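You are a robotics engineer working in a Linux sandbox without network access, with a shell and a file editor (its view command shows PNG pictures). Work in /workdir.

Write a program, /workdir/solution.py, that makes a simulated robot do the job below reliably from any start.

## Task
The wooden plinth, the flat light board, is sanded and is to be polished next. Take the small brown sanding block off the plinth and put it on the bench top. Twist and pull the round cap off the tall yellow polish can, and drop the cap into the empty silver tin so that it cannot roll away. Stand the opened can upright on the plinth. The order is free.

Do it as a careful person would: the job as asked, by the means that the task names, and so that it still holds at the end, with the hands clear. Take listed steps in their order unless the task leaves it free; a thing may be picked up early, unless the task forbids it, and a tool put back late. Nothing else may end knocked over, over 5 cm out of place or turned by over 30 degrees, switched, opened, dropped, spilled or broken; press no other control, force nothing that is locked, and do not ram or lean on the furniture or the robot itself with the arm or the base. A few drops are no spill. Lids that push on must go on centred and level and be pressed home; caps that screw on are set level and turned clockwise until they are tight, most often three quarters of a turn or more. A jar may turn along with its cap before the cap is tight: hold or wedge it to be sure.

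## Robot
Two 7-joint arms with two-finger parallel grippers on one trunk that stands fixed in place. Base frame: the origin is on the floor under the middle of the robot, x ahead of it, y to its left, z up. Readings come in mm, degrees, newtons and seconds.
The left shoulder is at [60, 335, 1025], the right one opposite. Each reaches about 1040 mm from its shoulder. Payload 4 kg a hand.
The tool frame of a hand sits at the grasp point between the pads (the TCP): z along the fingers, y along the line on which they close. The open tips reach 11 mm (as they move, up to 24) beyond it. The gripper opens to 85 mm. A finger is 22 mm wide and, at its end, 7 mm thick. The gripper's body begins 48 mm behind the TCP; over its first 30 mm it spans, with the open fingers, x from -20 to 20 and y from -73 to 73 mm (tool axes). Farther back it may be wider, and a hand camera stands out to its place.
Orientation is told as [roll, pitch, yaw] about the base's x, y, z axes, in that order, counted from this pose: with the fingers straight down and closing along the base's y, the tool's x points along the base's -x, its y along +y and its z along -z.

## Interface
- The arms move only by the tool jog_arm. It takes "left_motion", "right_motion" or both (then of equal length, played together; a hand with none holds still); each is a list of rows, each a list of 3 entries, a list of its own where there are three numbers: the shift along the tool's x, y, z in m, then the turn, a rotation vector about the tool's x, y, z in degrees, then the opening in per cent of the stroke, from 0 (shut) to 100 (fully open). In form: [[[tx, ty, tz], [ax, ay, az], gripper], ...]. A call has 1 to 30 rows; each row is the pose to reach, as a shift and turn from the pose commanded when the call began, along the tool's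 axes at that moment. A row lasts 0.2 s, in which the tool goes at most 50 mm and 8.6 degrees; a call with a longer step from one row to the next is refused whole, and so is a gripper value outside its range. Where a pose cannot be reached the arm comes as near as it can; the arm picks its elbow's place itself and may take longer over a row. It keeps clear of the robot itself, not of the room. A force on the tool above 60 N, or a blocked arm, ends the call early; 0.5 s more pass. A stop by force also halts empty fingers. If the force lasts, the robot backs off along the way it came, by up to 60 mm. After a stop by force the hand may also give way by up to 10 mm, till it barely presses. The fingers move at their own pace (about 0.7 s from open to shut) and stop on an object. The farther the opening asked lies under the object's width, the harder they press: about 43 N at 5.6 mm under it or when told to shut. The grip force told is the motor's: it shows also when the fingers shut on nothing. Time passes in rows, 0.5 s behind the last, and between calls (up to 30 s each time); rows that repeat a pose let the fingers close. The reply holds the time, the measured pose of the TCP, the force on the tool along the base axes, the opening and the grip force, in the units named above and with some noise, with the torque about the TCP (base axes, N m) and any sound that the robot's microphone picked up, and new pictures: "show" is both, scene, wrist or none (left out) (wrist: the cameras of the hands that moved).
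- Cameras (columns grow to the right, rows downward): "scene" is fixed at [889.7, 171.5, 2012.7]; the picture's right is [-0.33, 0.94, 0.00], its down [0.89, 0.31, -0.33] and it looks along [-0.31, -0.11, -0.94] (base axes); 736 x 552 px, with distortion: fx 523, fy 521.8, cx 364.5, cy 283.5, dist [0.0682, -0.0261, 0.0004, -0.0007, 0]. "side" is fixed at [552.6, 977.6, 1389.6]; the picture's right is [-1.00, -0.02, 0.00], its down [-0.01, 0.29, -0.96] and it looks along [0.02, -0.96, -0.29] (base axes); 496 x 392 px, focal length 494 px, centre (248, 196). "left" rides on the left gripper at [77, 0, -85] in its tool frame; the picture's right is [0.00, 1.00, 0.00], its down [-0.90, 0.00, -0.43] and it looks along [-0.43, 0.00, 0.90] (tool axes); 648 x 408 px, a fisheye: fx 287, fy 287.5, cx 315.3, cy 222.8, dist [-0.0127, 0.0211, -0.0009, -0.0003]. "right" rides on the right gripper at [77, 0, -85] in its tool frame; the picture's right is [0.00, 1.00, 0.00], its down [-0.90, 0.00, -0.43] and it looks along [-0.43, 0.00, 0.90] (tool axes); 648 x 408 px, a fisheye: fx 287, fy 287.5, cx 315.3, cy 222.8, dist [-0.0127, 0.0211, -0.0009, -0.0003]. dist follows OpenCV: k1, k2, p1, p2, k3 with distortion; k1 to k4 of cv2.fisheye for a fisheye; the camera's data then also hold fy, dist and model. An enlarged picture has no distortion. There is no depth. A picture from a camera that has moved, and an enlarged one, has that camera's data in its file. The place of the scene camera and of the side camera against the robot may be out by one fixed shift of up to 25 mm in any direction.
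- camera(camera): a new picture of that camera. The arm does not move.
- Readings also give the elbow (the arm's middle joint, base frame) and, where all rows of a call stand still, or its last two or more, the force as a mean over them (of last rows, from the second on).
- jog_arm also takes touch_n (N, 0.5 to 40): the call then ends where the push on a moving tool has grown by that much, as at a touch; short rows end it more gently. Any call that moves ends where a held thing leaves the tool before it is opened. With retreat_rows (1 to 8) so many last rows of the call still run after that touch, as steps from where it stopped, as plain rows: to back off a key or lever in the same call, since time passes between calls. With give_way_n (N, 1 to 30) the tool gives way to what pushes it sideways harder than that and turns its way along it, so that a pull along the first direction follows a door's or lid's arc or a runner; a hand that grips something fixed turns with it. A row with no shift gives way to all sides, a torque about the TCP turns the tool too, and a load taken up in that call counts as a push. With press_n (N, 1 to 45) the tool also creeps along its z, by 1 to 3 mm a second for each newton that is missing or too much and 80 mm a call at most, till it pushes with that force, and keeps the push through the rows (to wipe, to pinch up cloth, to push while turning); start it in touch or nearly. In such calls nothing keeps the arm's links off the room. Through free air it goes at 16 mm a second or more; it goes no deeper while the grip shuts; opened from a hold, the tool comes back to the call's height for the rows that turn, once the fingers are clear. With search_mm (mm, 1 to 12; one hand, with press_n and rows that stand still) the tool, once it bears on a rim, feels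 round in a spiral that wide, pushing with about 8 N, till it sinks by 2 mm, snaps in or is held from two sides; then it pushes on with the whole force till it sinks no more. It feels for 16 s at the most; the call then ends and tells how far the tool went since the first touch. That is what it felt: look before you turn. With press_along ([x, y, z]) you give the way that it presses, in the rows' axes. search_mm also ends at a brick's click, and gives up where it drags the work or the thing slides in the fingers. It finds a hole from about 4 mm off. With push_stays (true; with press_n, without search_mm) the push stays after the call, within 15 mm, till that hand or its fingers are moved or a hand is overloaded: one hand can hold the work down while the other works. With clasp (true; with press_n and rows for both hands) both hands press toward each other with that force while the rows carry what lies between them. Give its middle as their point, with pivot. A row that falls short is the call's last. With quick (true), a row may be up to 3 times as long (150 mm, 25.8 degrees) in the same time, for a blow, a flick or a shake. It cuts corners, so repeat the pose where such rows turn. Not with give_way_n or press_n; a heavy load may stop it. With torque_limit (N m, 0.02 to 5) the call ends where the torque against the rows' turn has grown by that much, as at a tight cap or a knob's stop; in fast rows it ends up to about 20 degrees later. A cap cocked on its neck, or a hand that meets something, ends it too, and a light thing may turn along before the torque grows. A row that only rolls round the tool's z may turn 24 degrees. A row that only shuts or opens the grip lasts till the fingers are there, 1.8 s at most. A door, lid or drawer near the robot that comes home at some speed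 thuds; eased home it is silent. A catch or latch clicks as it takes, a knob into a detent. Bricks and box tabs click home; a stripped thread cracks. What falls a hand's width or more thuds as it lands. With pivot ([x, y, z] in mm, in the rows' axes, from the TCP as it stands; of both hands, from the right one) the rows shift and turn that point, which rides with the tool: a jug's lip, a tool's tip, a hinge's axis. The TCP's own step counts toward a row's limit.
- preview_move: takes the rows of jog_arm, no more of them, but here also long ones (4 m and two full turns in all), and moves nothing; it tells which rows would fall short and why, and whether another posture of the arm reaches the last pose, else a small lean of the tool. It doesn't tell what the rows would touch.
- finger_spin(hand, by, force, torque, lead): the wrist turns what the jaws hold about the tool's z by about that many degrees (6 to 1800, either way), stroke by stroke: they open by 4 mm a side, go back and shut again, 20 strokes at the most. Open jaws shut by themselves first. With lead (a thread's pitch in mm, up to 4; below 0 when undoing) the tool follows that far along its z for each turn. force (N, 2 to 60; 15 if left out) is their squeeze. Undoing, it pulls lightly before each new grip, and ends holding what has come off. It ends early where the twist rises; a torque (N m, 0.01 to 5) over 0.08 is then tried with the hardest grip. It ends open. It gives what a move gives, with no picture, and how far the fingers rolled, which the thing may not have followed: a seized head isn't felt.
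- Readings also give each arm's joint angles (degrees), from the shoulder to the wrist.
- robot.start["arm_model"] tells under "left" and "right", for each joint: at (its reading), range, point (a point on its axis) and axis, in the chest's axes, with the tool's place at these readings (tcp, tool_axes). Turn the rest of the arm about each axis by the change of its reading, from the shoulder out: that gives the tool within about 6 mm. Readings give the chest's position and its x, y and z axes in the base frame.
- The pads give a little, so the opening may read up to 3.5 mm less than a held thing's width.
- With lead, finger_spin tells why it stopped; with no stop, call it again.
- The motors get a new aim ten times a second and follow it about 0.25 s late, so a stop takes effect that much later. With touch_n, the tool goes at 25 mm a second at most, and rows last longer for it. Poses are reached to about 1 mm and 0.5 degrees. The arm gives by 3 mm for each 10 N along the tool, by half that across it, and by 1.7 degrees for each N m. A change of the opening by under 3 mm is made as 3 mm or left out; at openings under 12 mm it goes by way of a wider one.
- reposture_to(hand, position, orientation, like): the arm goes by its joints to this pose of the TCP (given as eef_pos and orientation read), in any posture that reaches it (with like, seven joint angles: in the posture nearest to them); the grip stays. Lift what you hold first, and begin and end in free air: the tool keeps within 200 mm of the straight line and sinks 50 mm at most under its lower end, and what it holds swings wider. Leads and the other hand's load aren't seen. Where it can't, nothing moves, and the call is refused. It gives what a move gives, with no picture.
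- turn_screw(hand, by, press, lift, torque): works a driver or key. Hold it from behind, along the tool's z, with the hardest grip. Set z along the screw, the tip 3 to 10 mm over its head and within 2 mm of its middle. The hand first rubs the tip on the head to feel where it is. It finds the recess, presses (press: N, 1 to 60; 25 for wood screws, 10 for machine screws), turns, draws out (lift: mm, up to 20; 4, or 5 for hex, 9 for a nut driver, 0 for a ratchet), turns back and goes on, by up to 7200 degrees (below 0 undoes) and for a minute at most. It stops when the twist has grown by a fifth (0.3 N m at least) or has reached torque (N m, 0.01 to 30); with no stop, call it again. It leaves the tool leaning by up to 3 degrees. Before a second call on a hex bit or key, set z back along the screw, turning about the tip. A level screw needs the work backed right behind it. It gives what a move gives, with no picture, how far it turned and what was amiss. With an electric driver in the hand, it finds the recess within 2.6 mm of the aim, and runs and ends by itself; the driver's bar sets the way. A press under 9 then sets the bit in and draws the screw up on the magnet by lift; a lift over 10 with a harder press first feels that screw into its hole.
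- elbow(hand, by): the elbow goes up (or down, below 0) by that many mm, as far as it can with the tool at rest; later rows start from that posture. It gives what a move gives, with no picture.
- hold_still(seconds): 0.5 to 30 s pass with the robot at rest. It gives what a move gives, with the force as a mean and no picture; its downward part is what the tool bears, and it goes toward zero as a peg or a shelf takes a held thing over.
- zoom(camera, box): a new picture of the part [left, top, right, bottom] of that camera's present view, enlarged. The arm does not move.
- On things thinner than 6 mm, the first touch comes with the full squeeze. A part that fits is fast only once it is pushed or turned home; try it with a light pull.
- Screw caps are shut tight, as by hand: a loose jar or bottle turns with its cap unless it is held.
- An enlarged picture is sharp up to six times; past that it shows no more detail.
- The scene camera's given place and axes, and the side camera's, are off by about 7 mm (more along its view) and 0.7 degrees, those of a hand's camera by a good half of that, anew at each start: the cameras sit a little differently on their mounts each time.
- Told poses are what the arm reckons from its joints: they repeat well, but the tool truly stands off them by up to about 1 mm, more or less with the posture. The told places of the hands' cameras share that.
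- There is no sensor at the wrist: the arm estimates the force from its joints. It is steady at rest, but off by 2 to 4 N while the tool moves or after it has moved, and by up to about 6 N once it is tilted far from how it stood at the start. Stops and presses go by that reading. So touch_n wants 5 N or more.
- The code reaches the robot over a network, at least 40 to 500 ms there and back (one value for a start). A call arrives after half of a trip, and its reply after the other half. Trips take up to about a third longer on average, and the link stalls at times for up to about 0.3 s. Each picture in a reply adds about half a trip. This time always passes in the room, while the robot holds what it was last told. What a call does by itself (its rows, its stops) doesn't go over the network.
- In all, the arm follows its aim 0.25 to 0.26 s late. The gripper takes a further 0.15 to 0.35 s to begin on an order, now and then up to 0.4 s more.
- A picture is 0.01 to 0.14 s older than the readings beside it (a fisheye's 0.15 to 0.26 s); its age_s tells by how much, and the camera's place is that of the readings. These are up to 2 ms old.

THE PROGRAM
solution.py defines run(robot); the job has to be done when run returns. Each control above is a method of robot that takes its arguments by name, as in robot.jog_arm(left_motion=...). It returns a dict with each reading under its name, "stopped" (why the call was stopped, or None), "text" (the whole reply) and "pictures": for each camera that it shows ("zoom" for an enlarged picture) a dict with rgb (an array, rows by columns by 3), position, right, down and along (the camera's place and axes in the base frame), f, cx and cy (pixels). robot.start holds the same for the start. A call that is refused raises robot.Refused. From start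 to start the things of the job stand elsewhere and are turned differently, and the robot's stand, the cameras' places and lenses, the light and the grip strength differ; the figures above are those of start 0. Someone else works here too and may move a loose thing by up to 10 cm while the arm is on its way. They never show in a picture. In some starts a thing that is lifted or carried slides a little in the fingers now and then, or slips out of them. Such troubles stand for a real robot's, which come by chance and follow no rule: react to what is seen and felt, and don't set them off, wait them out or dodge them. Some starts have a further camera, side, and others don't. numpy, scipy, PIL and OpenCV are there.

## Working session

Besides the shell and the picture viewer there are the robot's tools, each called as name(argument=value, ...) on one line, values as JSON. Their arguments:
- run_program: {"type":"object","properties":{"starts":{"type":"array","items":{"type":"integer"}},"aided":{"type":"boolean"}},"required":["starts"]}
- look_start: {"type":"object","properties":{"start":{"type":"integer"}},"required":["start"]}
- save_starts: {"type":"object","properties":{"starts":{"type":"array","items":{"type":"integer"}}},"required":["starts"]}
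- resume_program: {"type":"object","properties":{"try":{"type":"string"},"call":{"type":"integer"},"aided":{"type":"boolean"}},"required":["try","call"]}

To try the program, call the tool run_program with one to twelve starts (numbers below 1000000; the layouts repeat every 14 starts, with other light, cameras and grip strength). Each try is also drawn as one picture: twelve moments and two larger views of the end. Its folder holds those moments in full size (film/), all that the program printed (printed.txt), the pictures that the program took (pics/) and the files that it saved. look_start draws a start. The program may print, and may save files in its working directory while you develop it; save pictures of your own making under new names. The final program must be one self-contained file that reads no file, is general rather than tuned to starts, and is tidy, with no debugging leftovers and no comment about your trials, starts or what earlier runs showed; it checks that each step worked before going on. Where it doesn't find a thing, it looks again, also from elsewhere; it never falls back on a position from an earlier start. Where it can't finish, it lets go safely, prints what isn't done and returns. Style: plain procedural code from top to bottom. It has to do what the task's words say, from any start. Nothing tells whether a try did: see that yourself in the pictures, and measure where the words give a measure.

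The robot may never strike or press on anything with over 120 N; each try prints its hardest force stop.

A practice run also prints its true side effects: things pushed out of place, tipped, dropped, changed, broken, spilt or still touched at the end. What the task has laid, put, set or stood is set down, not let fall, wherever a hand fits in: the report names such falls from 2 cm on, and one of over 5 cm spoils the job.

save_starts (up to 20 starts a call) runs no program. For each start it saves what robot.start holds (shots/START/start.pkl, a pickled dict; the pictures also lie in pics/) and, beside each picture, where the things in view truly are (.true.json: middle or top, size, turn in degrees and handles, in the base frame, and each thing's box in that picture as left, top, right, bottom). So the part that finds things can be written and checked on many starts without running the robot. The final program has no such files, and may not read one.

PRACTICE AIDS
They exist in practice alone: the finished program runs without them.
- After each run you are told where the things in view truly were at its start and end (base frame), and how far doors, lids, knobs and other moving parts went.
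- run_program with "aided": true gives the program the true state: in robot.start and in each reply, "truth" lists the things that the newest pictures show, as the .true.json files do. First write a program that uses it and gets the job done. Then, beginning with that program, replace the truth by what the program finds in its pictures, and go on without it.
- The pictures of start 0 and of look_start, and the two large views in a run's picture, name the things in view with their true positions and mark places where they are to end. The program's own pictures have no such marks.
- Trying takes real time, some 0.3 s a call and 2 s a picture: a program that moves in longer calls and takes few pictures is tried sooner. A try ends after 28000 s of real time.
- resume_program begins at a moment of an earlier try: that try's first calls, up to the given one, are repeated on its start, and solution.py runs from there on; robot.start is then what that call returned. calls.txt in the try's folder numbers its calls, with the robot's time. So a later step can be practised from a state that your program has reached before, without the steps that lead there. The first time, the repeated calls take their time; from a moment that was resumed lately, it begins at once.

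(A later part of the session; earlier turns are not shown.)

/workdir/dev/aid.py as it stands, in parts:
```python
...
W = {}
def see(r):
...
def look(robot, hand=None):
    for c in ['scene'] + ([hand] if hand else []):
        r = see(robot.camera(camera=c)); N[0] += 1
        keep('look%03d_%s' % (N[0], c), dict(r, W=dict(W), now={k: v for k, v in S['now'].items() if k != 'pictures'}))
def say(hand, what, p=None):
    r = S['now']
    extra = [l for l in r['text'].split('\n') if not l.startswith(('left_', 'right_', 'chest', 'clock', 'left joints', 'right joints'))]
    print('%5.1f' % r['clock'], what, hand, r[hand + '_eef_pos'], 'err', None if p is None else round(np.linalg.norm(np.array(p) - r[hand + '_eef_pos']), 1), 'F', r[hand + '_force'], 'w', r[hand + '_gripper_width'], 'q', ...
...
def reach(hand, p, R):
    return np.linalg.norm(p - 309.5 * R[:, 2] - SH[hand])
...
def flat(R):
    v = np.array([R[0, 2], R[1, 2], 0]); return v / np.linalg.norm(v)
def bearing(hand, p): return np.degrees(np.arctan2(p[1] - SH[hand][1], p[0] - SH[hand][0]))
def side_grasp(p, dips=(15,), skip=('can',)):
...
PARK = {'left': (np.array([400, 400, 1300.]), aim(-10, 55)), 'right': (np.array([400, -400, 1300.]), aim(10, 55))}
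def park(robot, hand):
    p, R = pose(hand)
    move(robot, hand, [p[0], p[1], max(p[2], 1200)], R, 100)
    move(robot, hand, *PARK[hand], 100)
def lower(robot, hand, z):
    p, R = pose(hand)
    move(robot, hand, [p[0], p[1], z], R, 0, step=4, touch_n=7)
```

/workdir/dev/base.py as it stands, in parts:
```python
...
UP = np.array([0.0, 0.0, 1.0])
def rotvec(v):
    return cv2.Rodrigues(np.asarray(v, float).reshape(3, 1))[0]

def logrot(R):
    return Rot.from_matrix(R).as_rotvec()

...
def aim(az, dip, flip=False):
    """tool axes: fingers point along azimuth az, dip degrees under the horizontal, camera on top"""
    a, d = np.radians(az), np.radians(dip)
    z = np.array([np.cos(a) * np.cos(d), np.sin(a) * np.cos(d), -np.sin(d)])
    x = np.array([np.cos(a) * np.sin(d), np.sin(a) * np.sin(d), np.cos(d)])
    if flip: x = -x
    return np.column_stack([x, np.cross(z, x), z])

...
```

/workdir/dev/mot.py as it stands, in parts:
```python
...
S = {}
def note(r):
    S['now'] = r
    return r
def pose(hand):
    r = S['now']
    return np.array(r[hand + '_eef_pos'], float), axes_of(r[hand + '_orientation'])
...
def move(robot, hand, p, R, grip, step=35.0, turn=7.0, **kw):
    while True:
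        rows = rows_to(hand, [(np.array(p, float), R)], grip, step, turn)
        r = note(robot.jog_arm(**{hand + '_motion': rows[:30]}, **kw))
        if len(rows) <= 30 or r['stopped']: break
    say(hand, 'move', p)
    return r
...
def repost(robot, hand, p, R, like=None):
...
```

run_program(starts=[0,14,28,42,56,3,17,31,5,19,33,47], aided=true)

```text
start 0: the program ran to its end; ended at 54 s after 26 calls; force stops 0; side effects: polish is still touched; polish/cap is still touched; picture: runs/005_start0/film.png
truly, at the start (base frame, mm): small sanding block middle [820.0, 110.0, 920.0], turned -180.0 degrees; side bench top top [838.0, -370.0, 880.0], turned -90.0 degrees; furniture polish can middle [568.0, -172.0, 977.0], turned 99.0 degrees; lid middle [568.0, -172.0, 1070.0], turned 99.0 degrees; quench tin middle [850.0, -258.0, 937.0], turned 132.0 degrees; wooden plinth middle [820.0, 110.0, 892.0], turned -180.0 degrees; vice screw bar middle [458.0, 370.0, 926.0], turned to -0.0 degrees (shut 0.0, open 200.0); vice jaw middle [533.0, 370.0, 950.0], slid to -0.0 (shut 0.0, open 80.0)
truly, at the end (base frame, mm): small sanding block middle [820.0, 110.0, 920.0], turned -180.0 degrees; side bench top top [838.0, -370.0, 880.0], turned -90.0 degrees; furniture polish can middle [569.0, -171.0, 978.0], turned 108.0 degrees; lid middle [567.0, -173.0, 1076.0], turned 129.0 degrees; quench tin middle [850.0, -258.0, 937.0], turned 132.0 degrees; wooden plinth middle [820.0, 110.0, 892.0], turned -180.0 degrees; left side bench drawer middle [758.0, 73.0, 741.0], slid to 0.0 (shut 0.0, open 385.0); water jug middle [678.0, -550.0, 985.0], turned -150.0 degrees
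truly, parts that move: vice screw bar turns from 0 (shut) to 200 (open) degrees: -0 at the start, -0 to -0 on the way, -0 at the end; vice jaw slides from 0 (shut) to 80 (open) mm: -0 at the start, -0 to -0 on the way, -0 at the end; left side bench drawer slides from 0 (shut) to 385 (open) mm: 0 at the start, 0 to 0 on the way, 0 at the end
grip 42.3 40.4 None True (-2.0, 5.1, 1072.0, 945.1) [(-12.0, 9.9, 1072.7, 945.8), (-13.3, 10.4, 1073.6, 946.6), (-15.5, 12.6, 1074.0, 947.6), (-17.9, 15.0, 1074.3, 947.9), (0.5, 13.3, 1078.0, 944.1)]

start 14: the program ran to its end; ended at 49 s after 24 calls; force stops 0; side effects: polish is still touched; polish/cap is still touched; picture: runs/005_start14/film.png
truly, at the start (base frame, mm): small sanding block middle [820.0, 110.0, 920.0], turned 180.0 degrees; side bench top top [838.0, -370.0, 880.0], turned -90.0 degrees; furniture polish can middle [568.0, -172.0, 977.0], turned 99.0 degrees; lid middle [568.0, -172.0, 1070.0], turned 99.0 degrees; quench tin middle [850.0, -258.0, 937.0], turned 132.0 degrees; wooden plinth middle [820.0, 110.0, 892.0], turned 180.0 degrees; vice screw bar middle [458.0, 370.0, 926.0], turned to -0.0 degrees (shut 0.0, open 200.0); vice jaw middle [533.0, 370.0, 950.0], slid to -0.0 (shut 0.0, open 80.0)
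truly, at the end (base frame, mm): small sanding block middle [820.0, 110.0, 920.0], turned 180.0 degrees; side bench top top [838.0, -370.0, 880.0], turned -90.0 degrees; furniture polish can middle [568.0, -172.0, 978.0], turned 109.0 degrees; lid middle [569.0, -172.0, 1075.0], turned 129.0 degrees; quench tin middle [850.0, -258.0, 937.0], turned 132.0 degrees; wooden plinth middle [820.0, 110.0, 892.0], turned 180.0 degrees; left side bench drawer middle [758.0, 72.0, 741.0], slid to 0.0 (shut 0.0, open 385.0); water jug middle [678.0, -550.0, 985.0], turned -150.0 degrees
truly, parts that move: vice screw bar turns from 0 (shut) to 200 (open) degrees: -0 at the start, -0 to -0 on the way, -0 at the end; vice jaw slides from 0 (shut) to 80 (open) mm: -0 at the start, -0 to -0 on the way, -0 at the end; left side bench drawer slides from 0 (shut) to 385 (open) mm: 0 at the start, 0 to 0 on the way, 0 at the end
grip 23.5 22.8 None True (-1.9, 3.7, 1071.6, 945.1) [(-1.9, 3.7, 1071.6, 945.1), (-6.5, 6.2, 1071.8, 945.2), (-8.9, 8.7, 1072.5, 946.2), (-12.2, 11.6, 1074.1, 947.6), (-0.5, 8.6, 1076.9, 944.4)]

start 28: the program ran to its end; ended at 51 s after 24 calls; force stops 0; side effects: polish is still touched; polish/cap is still touched; picture: runs/005_start28/film.png
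truly, at the start (base frame, mm): small sanding block middle [820.0, 110.0, 920.0], turned 180.0 degrees; side bench top top [838.0, -370.0, 880.0], turned -90.0 degrees; furniture polish can middle [568.0, -172.0, 977.0], turned 99.0 degrees; lid middle [568.0, -172.0, 1070.0], turned 99.0 degrees; quench tin middle [850.0, -258.0, 937.0], turned 132.0 degrees; wooden plinth middle [820.0, 110.0, 892.0], turned 180.0 degrees; vice screw bar middle [458.0, 370.0, 926.0], turned to -0.0 degrees (shut 0.0, open 200.0); vice jaw middle [533.0, 370.0, 950.0], slid to -0.0 (shut 0.0, open 80.0)
truly, at the end (base frame, mm): small sanding block middle [820.0, 110.0, 920.0], turned 180.0 degrees; side bench top top [838.0, -370.0, 880.0], turned -90.0 degrees; furniture polish can middle [567.0, -171.0, 978.0], turned 108.0 degrees; lid middle [571.0, -169.0, 1080.0], turned 129.0 degrees; quench tin middle [850.0, -258.0, 937.0], turned 132.0 degrees; wooden plinth middle [820.0, 110.0, 892.0], turned 180.0 degrees; left side bench drawer middle [758.0, 72.0, 741.0], slid to 0.0 (shut 0.0, open 385.0); water jug middle [678.0, -550.0, 985.0], turned -150.0 degrees
truly, parts that move: vice screw bar turns from 0 (shut) to 200 (open) degrees: -0 at the start, -0 to -0 on the way, -0 at the end; vice jaw slides from 0 (shut) to 80 (open) mm: -0 at the start, -0 to -0 on the way, -0 at the end; left side bench drawer slides from 0 (shut) to 385 (open) mm: 0 at the start, 0 to 0 on the way, 0 at the end
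grip 41.0 39.2 None True (1.8, -1.2, 1072.0, 944.7) [(1.8, -1.2, 1072.0, 944.7), (-3.2, 2.2, 1072.0, 944.7), (-8.0, 3.4, 1072.2, 944.9), (-11.5, 5.6, 1073.6, 946.3), (-3.5, 2.6, 1075.0, 945.4)]

start 42: the program ran to its end; ended at 54 s after 27 calls; force stops 0; side effects: polish is still touched; polish/cap is still touched; picture: runs/005_start42/film.png
truly, at the start (base frame, mm): small sanding block middle [820.0, 110.0, 920.0], turned 180.0 degrees; side bench top top [838.0, -370.0, 880.0], turned -90.0 degrees; furniture polish can middle [568.0, -172.0, 977.0], turned 99.0 degrees; lid middle [568.0, -172.0, 1070.0], turned 99.0 degrees; quench tin middle [850.0, -258.0, 937.0], turned 132.0 degrees; wooden plinth middle [820.0, 110.0, 892.0], turned 180.0 degrees; vice screw bar middle [458.0, 370.0, 926.0], turned to -0.0 degrees (shut 0.0, open 200.0); vice jaw middle [533.0, 370.0, 950.0], slid to -0.0 (shut 0.0, open 80.0)
truly, at the end (base frame, mm): small sanding block middle [820.0, 110.0, 920.0], turned 180.0 degrees; side bench top top [838.0, -370.0, 880.0], turned -90.0 degrees; furniture polish can middle [566.0, -172.0, 978.0], turned 108.0 degrees; lid middle [567.0, -171.0, 1079.0], turned 128.0 degrees; quench tin middle [850.0, -258.0, 937.0], turned 132.0 degrees; wooden plinth middle [820.0, 110.0, 892.0], turned 180.0 degrees; left side bench drawer middle [758.0, 72.0, 741.0], slid to 0.0 (shut 0.0, open 385.0); water jug middle [678.0, -550.0, 985.0], turned -150.0 degrees
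truly, parts that move: vice screw bar turns from 0 (shut) to 200 (open) degrees: -0 at the start, -0 to -0 on the way, -0 at the end; vice jaw slides from 0 (shut) to 80 (open) mm: -0 at the start, -0 to -0 on the way, -0 at the end; left side bench drawer slides from 0 (shut) to 385 (open) mm: 0 at the start, 0 to 0 on the way, 0 at the end
grip 31.3 29.5 None True (-3.3, 3.2, 1071.9, 944.6) [(-9.3, 6.8, 1073.6, 946.3), (-13.2, 10.1, 1073.9, 946.7), (-14.7, 12.3, 1074.8, 947.4), (-15.9, 14.3, 1075.2, 947.8), (1.7, 10.3, 1081.0, 943.4)]

start 56: the program ran to its end; ended at 49 s after 25 calls; force stops 0; side effects: polish is still touched; polish/cap is still touched; picture: runs/005_start56/film.png
truly, at the start (base frame, mm): small sanding block middle [820.0, 110.0, 920.0], turned 180.0 degrees; side bench top top [838.0, -370.0, 880.0], turned -90.0 degrees; furniture polish can middle [568.0, -172.0, 977.0], turned 99.0 degrees; lid middle [568.0, -172.0, 1070.0], turned 99.0 degrees; quench tin middle [850.0, -258.0, 937.0], turned 132.0 degrees; wooden plinth middle [820.0, 110.0, 892.0], turned 180.0 degrees; vice screw bar middle [458.0, 370.0, 926.0], turned to -0.0 degrees (shut 0.0, open 200.0); vice jaw middle [533.0, 370.0, 950.0], slid to -0.0 (shut 0.0, open 80.0)
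truly, at the end (base frame, mm): small sanding block middle [820.0, 110.0, 920.0], turned 180.0 degrees; side bench top top [838.0, -370.0, 880.0], turned -90.0 degrees; furniture polish can middle [568.0, -171.0, 978.0], turned 108.0 degrees; lid middle [568.0, -172.0, 1077.0], turned 128.0 degrees; quench tin middle [850.0, -258.0, 937.0], turned 132.0 degrees; wooden plinth middle [820.0, 110.0, 892.0], turned 180.0 degrees; left side bench drawer middle [758.0, 72.0, 741.0], slid to 0.0 (shut 0.0, open 385.0); water jug middle [678.0, -550.0, 985.0], turned -150.0 degrees
truly, parts that move: vice screw bar turns from 0 (shut) to 200 (open) degrees: -0 at the start, -0 to -0 on the way, -0 at the end; vice jaw slides from 0 (shut) to 80 (open) mm: -0 at the start, -0 to -0 on the way, -0 at the end; left side bench drawer slides from 0 (shut) to 385 (open) mm: 0 at the start, 0 to 0 on the way, 0 at the end
grip 34.9 33.1 None True (-0.9, 4.2, 1072.2, 944.5) [(-4.8, 6.2, 1072.2, 944.5), (-7.8, 8.3, 1072.7, 945.0), (-10.8, 10.1, 1074.0, 946.1), (-12.1, 10.3, 1074.6, 946.9), (1.0, 9.5, 1079.2, 943.5)]

start 3: the program ran to its end; ended at 52 s after 26 calls; force stops 0; side effects: polish is still touched; polish/cap is still touched; picture: runs/005_start3/film.png
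truly, at the start (base frame, mm): small sanding block middle [820.0, -52.0, 920.0], turned 180.0 degrees; side bench top top [838.0, -320.0, 880.0], turned -90.0 degrees; furniture polish can middle [613.0, -252.0, 977.0], turned 75.0 degrees; lid middle [613.0, -252.0, 1070.0], turned 75.0 degrees; quench tin middle [711.0, -404.0, 937.0], turned 51.0 degrees; wooden plinth middle [820.0, -52.0, 892.0], turned 180.0 degrees
truly, at the end (base frame, mm): small sanding block middle [820.0, -52.0, 920.0], turned 180.0 degrees; side bench top top [838.0, -320.0, 880.0], turned -90.0 degrees; furniture polish can middle [613.0, -252.0, 978.0], turned 80.0 degrees; lid middle [611.0, -253.0, 1075.0], turned 101.0 degrees; quench tin middle [711.0, -404.0, 937.0], turned 51.0 degrees; wooden plinth middle [820.0, -52.0, 892.0], turned 180.0 degrees; right side bench drawer middle [758.0, -523.0, 741.0], slid to 0.0 (shut 0.0, open 385.0)
truly, parts that move: vice jaw slides from 0 (shut) to 80 (open) mm: -0 at the start, -0 to -0 on the way, -0 at the end; vice screw bar turns from 0 (shut) to 200 (open) degrees: -0 at the start, -0 to -0 on the way, -0 at the end; left side bench drawer slides from 0 (shut) to 385 (open) mm: 0 at the start, 0 to 0 on the way, 0 at the end; right side bench drawer slides from 0 (shut) to 385 (open) mm: 0 at the start, 0 to 0 on the way, 0 at the end
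grip 29.9 30.8 None True (3.0, 3.1, 1073.7, 944.1) [(0.4, 5.7, 1073.7, 944.1), (-2.0, 6.9, 1073.7, 944.1), (-4.8, 7.4, 1073.7, 944.1), (-9.3, 7.6, 1075.2, 945.5), (-0.1, 8.1, 1079.6, 943.6)]

start 17: the program ran to its end; ended at 50 s after 25 calls; force stops 0; side effects: polish is still touched; polish/cap is still touched; picture: runs/005_start17/film.png
truly, at the start (base frame, mm): small sanding block middle [820.0, -52.0, 920.0], turned 180.0 degrees; side bench top top [838.0, -320.0, 880.0], turned -90.0 degrees; furniture polish can middle [613.0, -252.0, 977.0], turned 75.0 degrees; lid middle [613.0, -252.0, 1070.0], turned 75.0 degrees; quench tin middle [711.0, -404.0, 937.0], turned 51.0 degrees; wooden plinth middle [820.0, -52.0, 892.0], turned 180.0 degrees; vice screw bar middle [458.0, 420.0, 926.0], turned to -0.0 degrees (shut 0.0, open 200.0); vice jaw middle [533.0, 420.0, 950.0], slid to -0.0 (shut 0.0, open 80.0)
truly, at the end (base frame, mm): small sanding block middle [820.0, -52.0, 920.0], turned 180.0 degrees; side bench top top [838.0, -320.0, 880.0], turned -90.0 degrees; furniture polish can middle [613.0, -253.0, 978.0], turned 81.0 degrees; lid middle [614.0, -254.0, 1076.0], turned 103.0 degrees; quench tin middle [711.0, -404.0, 937.0], turned 51.0 degrees; wooden plinth middle [820.0, -52.0, 892.0], turned 180.0 degrees; right side bench drawer middle [758.0, -523.0, 741.0], slid to 0.0 (shut 0.0, open 385.0)
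truly, parts that move: vice screw bar turns from 0 (shut) to 200 (open) degrees: -0 at the start, -0 to -0 on the way, -0 at the end; vice jaw slides from 0 (shut) to 80 (open) mm: -0 at the start, -0 to -0 on the way, -0 at the end; left side bench drawer slides from 0 (shut) to 385 (open) mm: 0 at the start, 0 to 0 on the way, 0 at the end; right side bench drawer slides from 0 (shut) to 385 (open) mm: 0 at the start, 0 to 0 on the way, 0 at the end
grip 39.7 41.0 None True (1.4, 2.9, 1072.7, 945.9) [(-0.3, 4.2, 1072.7, 945.8), (-2.9, 6.0, 1072.7, 945.9), (-7.3, 7.2, 1072.7, 945.9), (-11.8, 9.8, 1074.5, 947.5), (1.3, 7.4, 1078.9, 945.7)]

start 31: the program ran to its end; ended at 50 s after 27 calls; force stops 0; side effects: polish is still touched; polish/cap is still touched; picture: runs/005_start31/film.png
truly, at the start (base frame, mm): small sanding block middle [820.0, -52.0, 920.0], turned -180.0 degrees; side bench top top [838.0, -320.0, 880.0], turned -90.0 degrees; furniture polish can middle [613.0, -252.0, 977.0], turned 76.0 degrees; lid middle [613.0, -252.0, 1070.0], turned 76.0 degrees; quench tin middle [711.0, -404.0, 937.0], turned 51.0 degrees; wooden plinth middle [820.0, -52.0, 892.0], turned -180.0 degrees; vice screw bar middle [458.0, 420.0, 926.0], turned to -0.0 degrees (shut 0.0, open 200.0); vice jaw middle [533.0, 420.0, 950.0], slid to -0.0 (shut 0.0, open 80.0)
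truly, at the end (base frame, mm): small sanding block middle [820.0, -52.0, 920.0], turned -180.0 degrees; side bench top top [838.0, -320.0, 880.0], turned -90.0 degrees; furniture polish can middle [612.0, -250.0, 978.0], turned 80.0 degrees; lid middle [612.0, -253.0, 1082.0], turned 102.0 degrees; quench tin middle [711.0, -404.0, 937.0], turned 51.0 degrees; wooden plinth middle [820.0, -52.0, 892.0], turned -180.0 degrees; right side bench drawer middle [758.0, -523.0, 741.0], slid to 0.0 (shut 0.0, open 385.0)
truly, parts that move: vice screw bar turns from 0 (shut) to 200 (open) degrees: -0 at the start, -0 to -0 on the way, -0 at the end; vice jaw slides from 0 (shut) to 80 (open) mm: -0 at the start, -0 to -0 on the way, -0 at the end; left side bench drawer slides from 0 (shut) to 385 (open) mm: 0 at the start, 0 to 0 on the way, 0 at the end; right side bench drawer slides from 0 (shut) to 385 (open) mm: 0 at the start, 0 to 0 on the way, 0 at the end
grip 32.6 33.6 None True (1.5, 1.8, 1073.0, 945.3) [(-8.4, 6.5, 1074.7, 947.2), (-9.9, 8.9, 1075.5, 947.8), (-12.2, 10.5, 1075.9, 948.2), (-13.1, 10.8, 1076.8, 949.3), (1.2, 8.8, 1085.5, 944.5)]

start 5: the program ran to its end; ended at 56 s after 26 calls; force stops 0; side effects: polish is still touched; polish/cap is still touched; picture: runs/005_start5/film.png
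truly, at the start (base frame, mm): small sanding block middle [870.0, -34.0, 920.0], turned 180.0 degrees; side bench top top [888.0, -320.0, 880.0], turned -90.0 degrees; furniture polish can middle [609.0, -110.0, 977.0], turned 13.0 degrees; lid middle [609.0, -110.0, 1070.0], turned 13.0 degrees; quench tin middle [669.0, -494.0, 937.0], turned 61.0 degrees; wooden plinth middle [870.0, -34.0, 892.0], turned 180.0 degrees; vice screw bar middle [508.0, 420.0, 926.0], turned to -0.0 degrees (shut 0.0, open 200.0)
truly, at the end (base frame, mm): small sanding block middle [870.0, -34.0, 920.0], turned 180.0 degrees; side bench top top [888.0, -320.0, 880.0], turned -90.0 degrees; furniture polish can middle [608.0, -109.0, 977.0], turned 24.0 degrees; lid middle [608.0, -109.0, 1078.0], turned 43.0 degrees; quench tin middle [669.0, -494.0, 937.0], turned 61.0 degrees; wooden plinth middle [870.0, -34.0, 892.0], turned 180.0 degrees; left side bench drawer middle [808.0, 122.0, 741.0], slid to 0.0 (shut 0.0, open 385.0)
truly, parts that move: vice screw bar turns from 0 (shut) to 200 (open) degrees: -0 at the start, -0 to -0 on the way, -0 at the end; vice jaw slides from 0 (shut) to 80 (open) mm: -0 at the start, -0 to -0 on the way, -0 at the end; left side bench drawer slides from 0 (shut) to 385 (open) mm: 0 at the start, 0 to 0 on the way, 0 at the end
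grip 26.9 26.4 None True (-2.1, 3.2, 1073.0, 945.3) [(-9.8, 6.0, 1073.3, 945.4), (-12.3, 7.7, 1073.7, 946.0), (-14.6, 12.1, 1074.8, 946.7), (-15.7, 12.1, 1075.0, 946.9), (-1.1, 10.2, 1081.5, 943.6)]

start 19: the program ran to its end; ended at 51 s after 24 calls; force stops 0; side effects: polish is still touched; polish/cap is still touched; picture: runs/005_start19/film.png
truly, at the start (base frame, mm): small sanding block middle [870.0, -34.0, 920.0], turned 180.0 degrees; side bench top top [888.0, -320.0, 880.0], turned -90.0 degrees; furniture polish can middle [609.0, -110.0, 977.0], turned 13.0 degrees; lid middle [609.0, -110.0, 1070.0], turned 13.0 degrees; quench tin middle [669.0, -494.0, 937.0], turned 61.0 degrees; wooden plinth middle [870.0, -34.0, 892.0], turned 180.0 degrees
truly, at the end (base frame, mm): small sanding block middle [870.0, -34.0, 920.0], turned 180.0 degrees; side bench top top [888.0, -320.0, 880.0], turned -90.0 degrees; furniture polish can middle [610.0, -111.0, 978.0], turned 24.0 degrees; lid middle [609.0, -110.0, 1075.0], turned 43.0 degrees; quench tin middle [669.0, -494.0, 937.0], turned 61.0 degrees; wooden plinth middle [870.0, -34.0, 892.0], turned 180.0 degrees; left side bench drawer middle [808.0, 122.0, 741.0], slid to 0.0 (shut 0.0, open 385.0)
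truly, parts that move: vice screw bar turns from 0 (shut) to 200 (open) degrees: -0 at the start, -0 to -0 on the way, -0 at the end; vice jaw slides from 0 (shut) to 80 (open) mm: -0 at the start, -0 to -0 on the way, -0 at the end; left side bench drawer slides from 0 (shut) to 385 (open) mm: 0 at the start, 0 to 0 on the way, 0 at the end
grip 30.5 29.6 None True (-2.4, -2.0, 1072.0, 944.7) [(-2.4, -2.0, 1072.0, 944.7), (-7.1, 0.1, 1072.2, 944.9), (-9.3, 2.3, 1072.8, 945.3), (-11.8, 5.4, 1073.9, 946.4), (0.8, 3.2, 1077.0, 944.1)]

start 33: the program ran to its end; ended at 48 s after 24 calls; force stops 0; side effects: polish is still touched; polish/cap is still touched; picture: runs/005_start33/film.png
truly, at the start (base frame, mm): small sanding block middle [870.0, -34.0, 920.0], turned 180.0 degrees; side bench top top [888.0, -320.0, 880.0], turned -90.0 degrees; furniture polish can middle [609.0, -110.0, 977.0], turned 13.0 degrees; lid middle [609.0, -110.0, 1070.0], turned 13.0 degrees; quench tin middle [669.0, -494.0, 937.0], turned 61.0 degrees; wooden plinth middle [870.0, -34.0, 892.0], turned 180.0 degrees
truly, at the end (base frame, mm): small sanding block middle [870.0, -34.0, 920.0], turned 180.0 degrees; side bench top top [888.0, -320.0, 880.0], turned -90.0 degrees; furniture polish can middle [609.0, -110.0, 978.0], turned 23.0 degrees; lid middle [609.0, -109.0, 1075.0], turned 43.0 degrees; quench tin middle [669.0, -494.0, 937.0], turned 61.0 degrees; wooden plinth middle [870.0, -34.0, 892.0], turned 180.0 degrees; left side bench drawer middle [808.0, 122.0, 741.0], slid to 0.0 (shut 0.0, open 385.0)
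truly, parts that move: vice screw bar turns from 0 (shut) to 200 (open) degrees: -0 at the start, -0 to -0 on the way, -0 at the end; vice jaw slides from 0 (shut) to 80 (open) mm: -0 at the start, -0 to -0 on the way, -0 at the end; left side bench drawer slides from 0 (shut) to 385 (open) mm: 0 at the start, 0 to 0 on the way, 0 at the end
grip 32.5 30.9 None True (2.0, 2.1, 1072.7, 945.1) [(2.0, 2.1, 1072.7, 945.1), (-3.3, 3.6, 1072.7, 945.1), (-8.0, 5.3, 1072.7, 945.0), (-10.7, 7.8, 1073.6, 945.8), (-0.2, 8.1, 1077.6, 944.8)]

start 47: the program ran to its end; ended at 55 s after 27 calls; force stops 0; side effects: polish is still touched; polish/cap is still touched; picture: runs/005_start47/film.png
truly, at the start (base frame, mm): small sanding block middle [870.0, -34.0, 920.0], turned 180.0 degrees; side bench top top [888.0, -320.0, 880.0], turned -90.0 degrees; furniture polish can middle [609.0, -110.0, 977.0], turned 13.0 degrees; lid middle [609.0, -110.0, 1070.0], turned 13.0 degrees; quench tin middle [669.0, -494.0, 937.0], turned 61.0 degrees; wooden plinth middle [870.0, -34.0, 892.0], turned 180.0 degrees
truly, at the end (base frame, mm): small sanding block middle [870.0, -34.0, 920.0], turned 180.0 degrees; side bench top top [888.0, -320.0, 880.0], turned -90.0 degrees; furniture polish can middle [609.0, -109.0, 978.0], turned 24.0 degrees; lid middle [610.0, -108.0, 1088.0], turned 44.0 degrees; quench tin middle [669.0, -494.0, 937.0], turned 61.0 degrees; wooden plinth middle [870.0, -34.0, 892.0], turned 180.0 degrees; left side bench drawer middle [808.0, 122.0, 741.0], slid to 0.0 (shut 0.0, open 385.0)
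truly, parts that move: vice screw bar turns from 0 (shut) to 200 (open) degrees: -0 at the start, -0 to -0 on the way, -0 at the end; vice jaw slides from 0 (shut) to 80 (open) mm: -0 at the start, -0 to -0 on the way, -0 at the end; left side bench drawer slides from 0 (shut) to 385 (open) mm: 0 at the start, 0 to 0 on the way, 0 at the end
grip 23.9 22.8 None True (1.8, 6.8, 1072.8, 944.7) [(-10.9, 12.4, 1073.8, 945.8), (-12.2, 14.4, 1074.7, 946.7), (-15.3, 16.8, 1075.4, 947.3), (-16.3, 18.3, 1076.0, 948.2), (2.9, 16.0, 1087.7, 943.3)]
```

```bash
cd /workdir && cat > dev/e5.py <<'EOF'
import builtins
LOG = open('log.txt', 'w')
def print(*a): builtins.print(*a, file=LOG, flush=True)
def creep(robot, hand, name, offset, R, way, dists):
    k = 0; n = 0
    while k < len(dists) and n < 25:
        n += 1
        c = np.array(W[name]['centre']); p = np.array([c[0], c[1], offset])
        see(move(robot, hand, p - dists[k] * way, R, S.get('grip', 100), show='scene'))
        if np.linalg.norm(c - W[name]['centre']) > 3:
            print('MOVED', name, 'at', dists[k], c, W[name]['centre'], 'tcp dist', np.linalg.norm(pose(hand)[0] - c)); k = min(k, 3)
            move(robot, hand, p - 110 * way, R, S.get('grip', 100)); see(robot.camera(camera='scene'))
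        else: k += 1
    return p
def carry(robot, hand, q, R, n=3):
    p0, R0 = pose(hand); w = logrot(R0.T @ R)
    for k in range(1, n + 1):
        see(move(robot, hand, p0 + (q - p0) * k / n, R0 @ rotvec(w * k / n), 0, step=20, show='scene'))
        if S['now'][hand + '_gripper_width'] < 45:
            print('LOST'); robot.hold_still(seconds=3); look(robot, hand); raise SystemError
def job(robot):
    see(note(robot.start))
    for h in PARK:
        repost(robot, h, *PARK[h])
    look(robot, 'left'); look(robot, 'right')
    b = np.array(W['block']['centre']); hand = 'left'
    az = (W['block']['yaw'] + 90) % 180 - 90
    p = np.array([b[0], b[1], 929.])
    dip = max(d for d in range(25, 55, 5) if reach(hand, p + [40, 0, 40], aim(az, d)) < 705 or d == 25)
    R = aim(az, dip); print('block', hand, dip)
    move(robot, hand, p - 150 * R[:, 2] + [0, 0, 130], R, 100); look(robot, hand)
    p = creep(robot, hand, 'block', 929., R, R[:, 2], [200, 150, 120, 100, 80, 60, 40, 20, 0])
    move(robot, hand, p, R, 0); look(robot, hand)
    carry(robot, hand, p + [0, 0, 20], R, 1)
    q = np.array([W['plinth']['centre'][0] + 30, W['plinth']['centre'][1] + 150, 949.])
    carry(robot, hand, q, R); look(robot, hand)
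    lower(robot, hand, 895)
    p, R = pose(hand)
    move(robot, hand, p, R, 100); move(robot, hand, p - 100 * R[:, 2], R, 100); look(robot, hand)
    move(robot, hand, p - 250 * R[:, 2], R, 100)
    park(robot, hand); look(robot, hand)
    c = np.array(W['can']['centre']); p = np.array([c[0], c[1], 948.])
    sc, RL, clear = side_grasp(p); print('can plan', clear)
    if clear < 5: print('NO ROOM'); return
    move(robot, 'left', p - 150 * flat(RL) + [0, 0, 240], RL, 100); look(robot, 'left')
    p = creep(robot, 'left', 'can', 948., RL, flat(RL), [150, 120, 100, 75, 50, 25, 0])
    move(robot, 'left', p, RL, 0); look(robot, 'left')
    if np.hypot(p[0] - 60, p[1] + 335) > 640:
        best = None
        for x in range(630, 700, 15):
            for y in range(-330, 100, 15):
                q = np.array([x, y, 948.]); t = np.array(W['tin']['centre'])
                sc, R2, clear = side_grasp(q)
                way = min(np.linalg.norm((p + (q - p) * s - t)[:2]) for s in np.linspace(0, 1, 10))
                if clear > 15 and way > 110 and np.linalg.norm((q - t)[:2]) > 130 and (best is None or np.hypot(x - 60, y + 335) < best[0]): best = (np.hypot(x - 60, y + 335), q, R2)
        print('spot', best and best[:2])
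        if best:
            carry(robot, 'left', p + [0, 0, 40], RL, 1); carry(robot, 'left', best[1] + [0, 0, 40], best[2]); lower(robot, 'left', 938)
            p, RL = pose('left'); look(robot, 'left')
    c = np.array(W['cap']['centre'])
    pr = np.array([c[0], c[1], 1072.]); az = bearing('right', pr); dip = 50
    R = aim(az - 20, dip)
    move(robot, 'right', pr - 130 * R[:, 2] + [0, 0, 40], R, 100); look(robot, 'right')
    move(robot, 'right', pr - 70 * R[:, 2], R, 100); look(robot, 'right')
    move(robot, 'right', pr, R, 100, step=15); move(robot, 'right', pr, R, 0); look(robot, 'right')
    see(move(robot, 'right', pr, aim(az + 15, dip), 0, turn=2, show='scene'))
    for i in range(12):
        L, Q = pose('left'); P, U = pose('right')
        lrows = [[(Q.T @ [0, 0, -0.0005 * k * (i < 4)]).tolist(), [0, 0, 0], 0] for k in (1, 2, 3, 4)]
        rrows = [[(U.T @ [0, 0, 0.001 * k]).tolist(), (U.T @ [0, 0, 0.5 * k]).tolist(), 0] for k in (1, 2, 3, 4)]
        r = note(robot.jog_arm(left_motion=lrows, right_motion=rrows)); say('right', 'pull'); say('left', '    ')
        if 'pop' in r['text']: break
    else: return
    move(robot, 'left', p + [0, 0, 4], RL, 0)
    R = pose('right')[1]
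    carry(robot, 'right', pr + [0, 0, 60], R, 1); look(robot, 'right'); look(robot, 'left')
    t = np.array(W['tin']['centre']); q = np.array([t[0], t[1], 1012.])
    d2 = max(d for d in range(15, dip + 1, 5) if reach('right', q + [0, 0, 100], aim(bearing('right', q), d)) < 705 or d == 15)
    R = aim(bearing('right', q), d2)
    carry(robot, 'right', q + [0, 0, 120] - 70 * flat(R), R); look(robot, 'right')
    S['grip'] = 0
    q = creep(robot, 'right', 'tin', 1012., R, -UP, [100, 80, 60, 40, 20, 0]); look(robot, 'right')
    move(robot, 'right', q, R, 82)
    move(robot, 'right', q + [0, 0, 80], R, 82); look(robot, 'right')
    park(robot, 'right'); look(robot, 'right')
    carry(robot, 'left', p + [0, 0, 45], RL, 1); look(robot, 'left')
    g = np.array(W['plinth']['centre']); q = np.array([g[0], g[1], 973.])
    sc, R, clear = side_grasp(q, skip=('can', 'plinth')); print('plinth plan', clear)
    carry(robot, 'left', q + [0, 0, 20], R, 4); look(robot, 'left')
    lower(robot, 'left', 963); look(robot, 'left')
    p, R = pose('left')
    move(robot, 'left', p, R, 100); move(robot, 'left', p - 100 * flat(R), R, 100, step=15); look(robot, 'left')
    park(robot, 'left'); look(robot, 'left')
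def run(robot):
    try: job(robot)
    except SystemError:
        for h in PARK:
            p, R = pose(h); move(robot, h, p - 60 * R[:, 2], R, 100); look(robot, h); park(robot, h); look(robot, h)
EOF
cat dev/base.py dev/mot.py dev/aid.py dev/e5.py > solution.py
```

```text
(no output)
```

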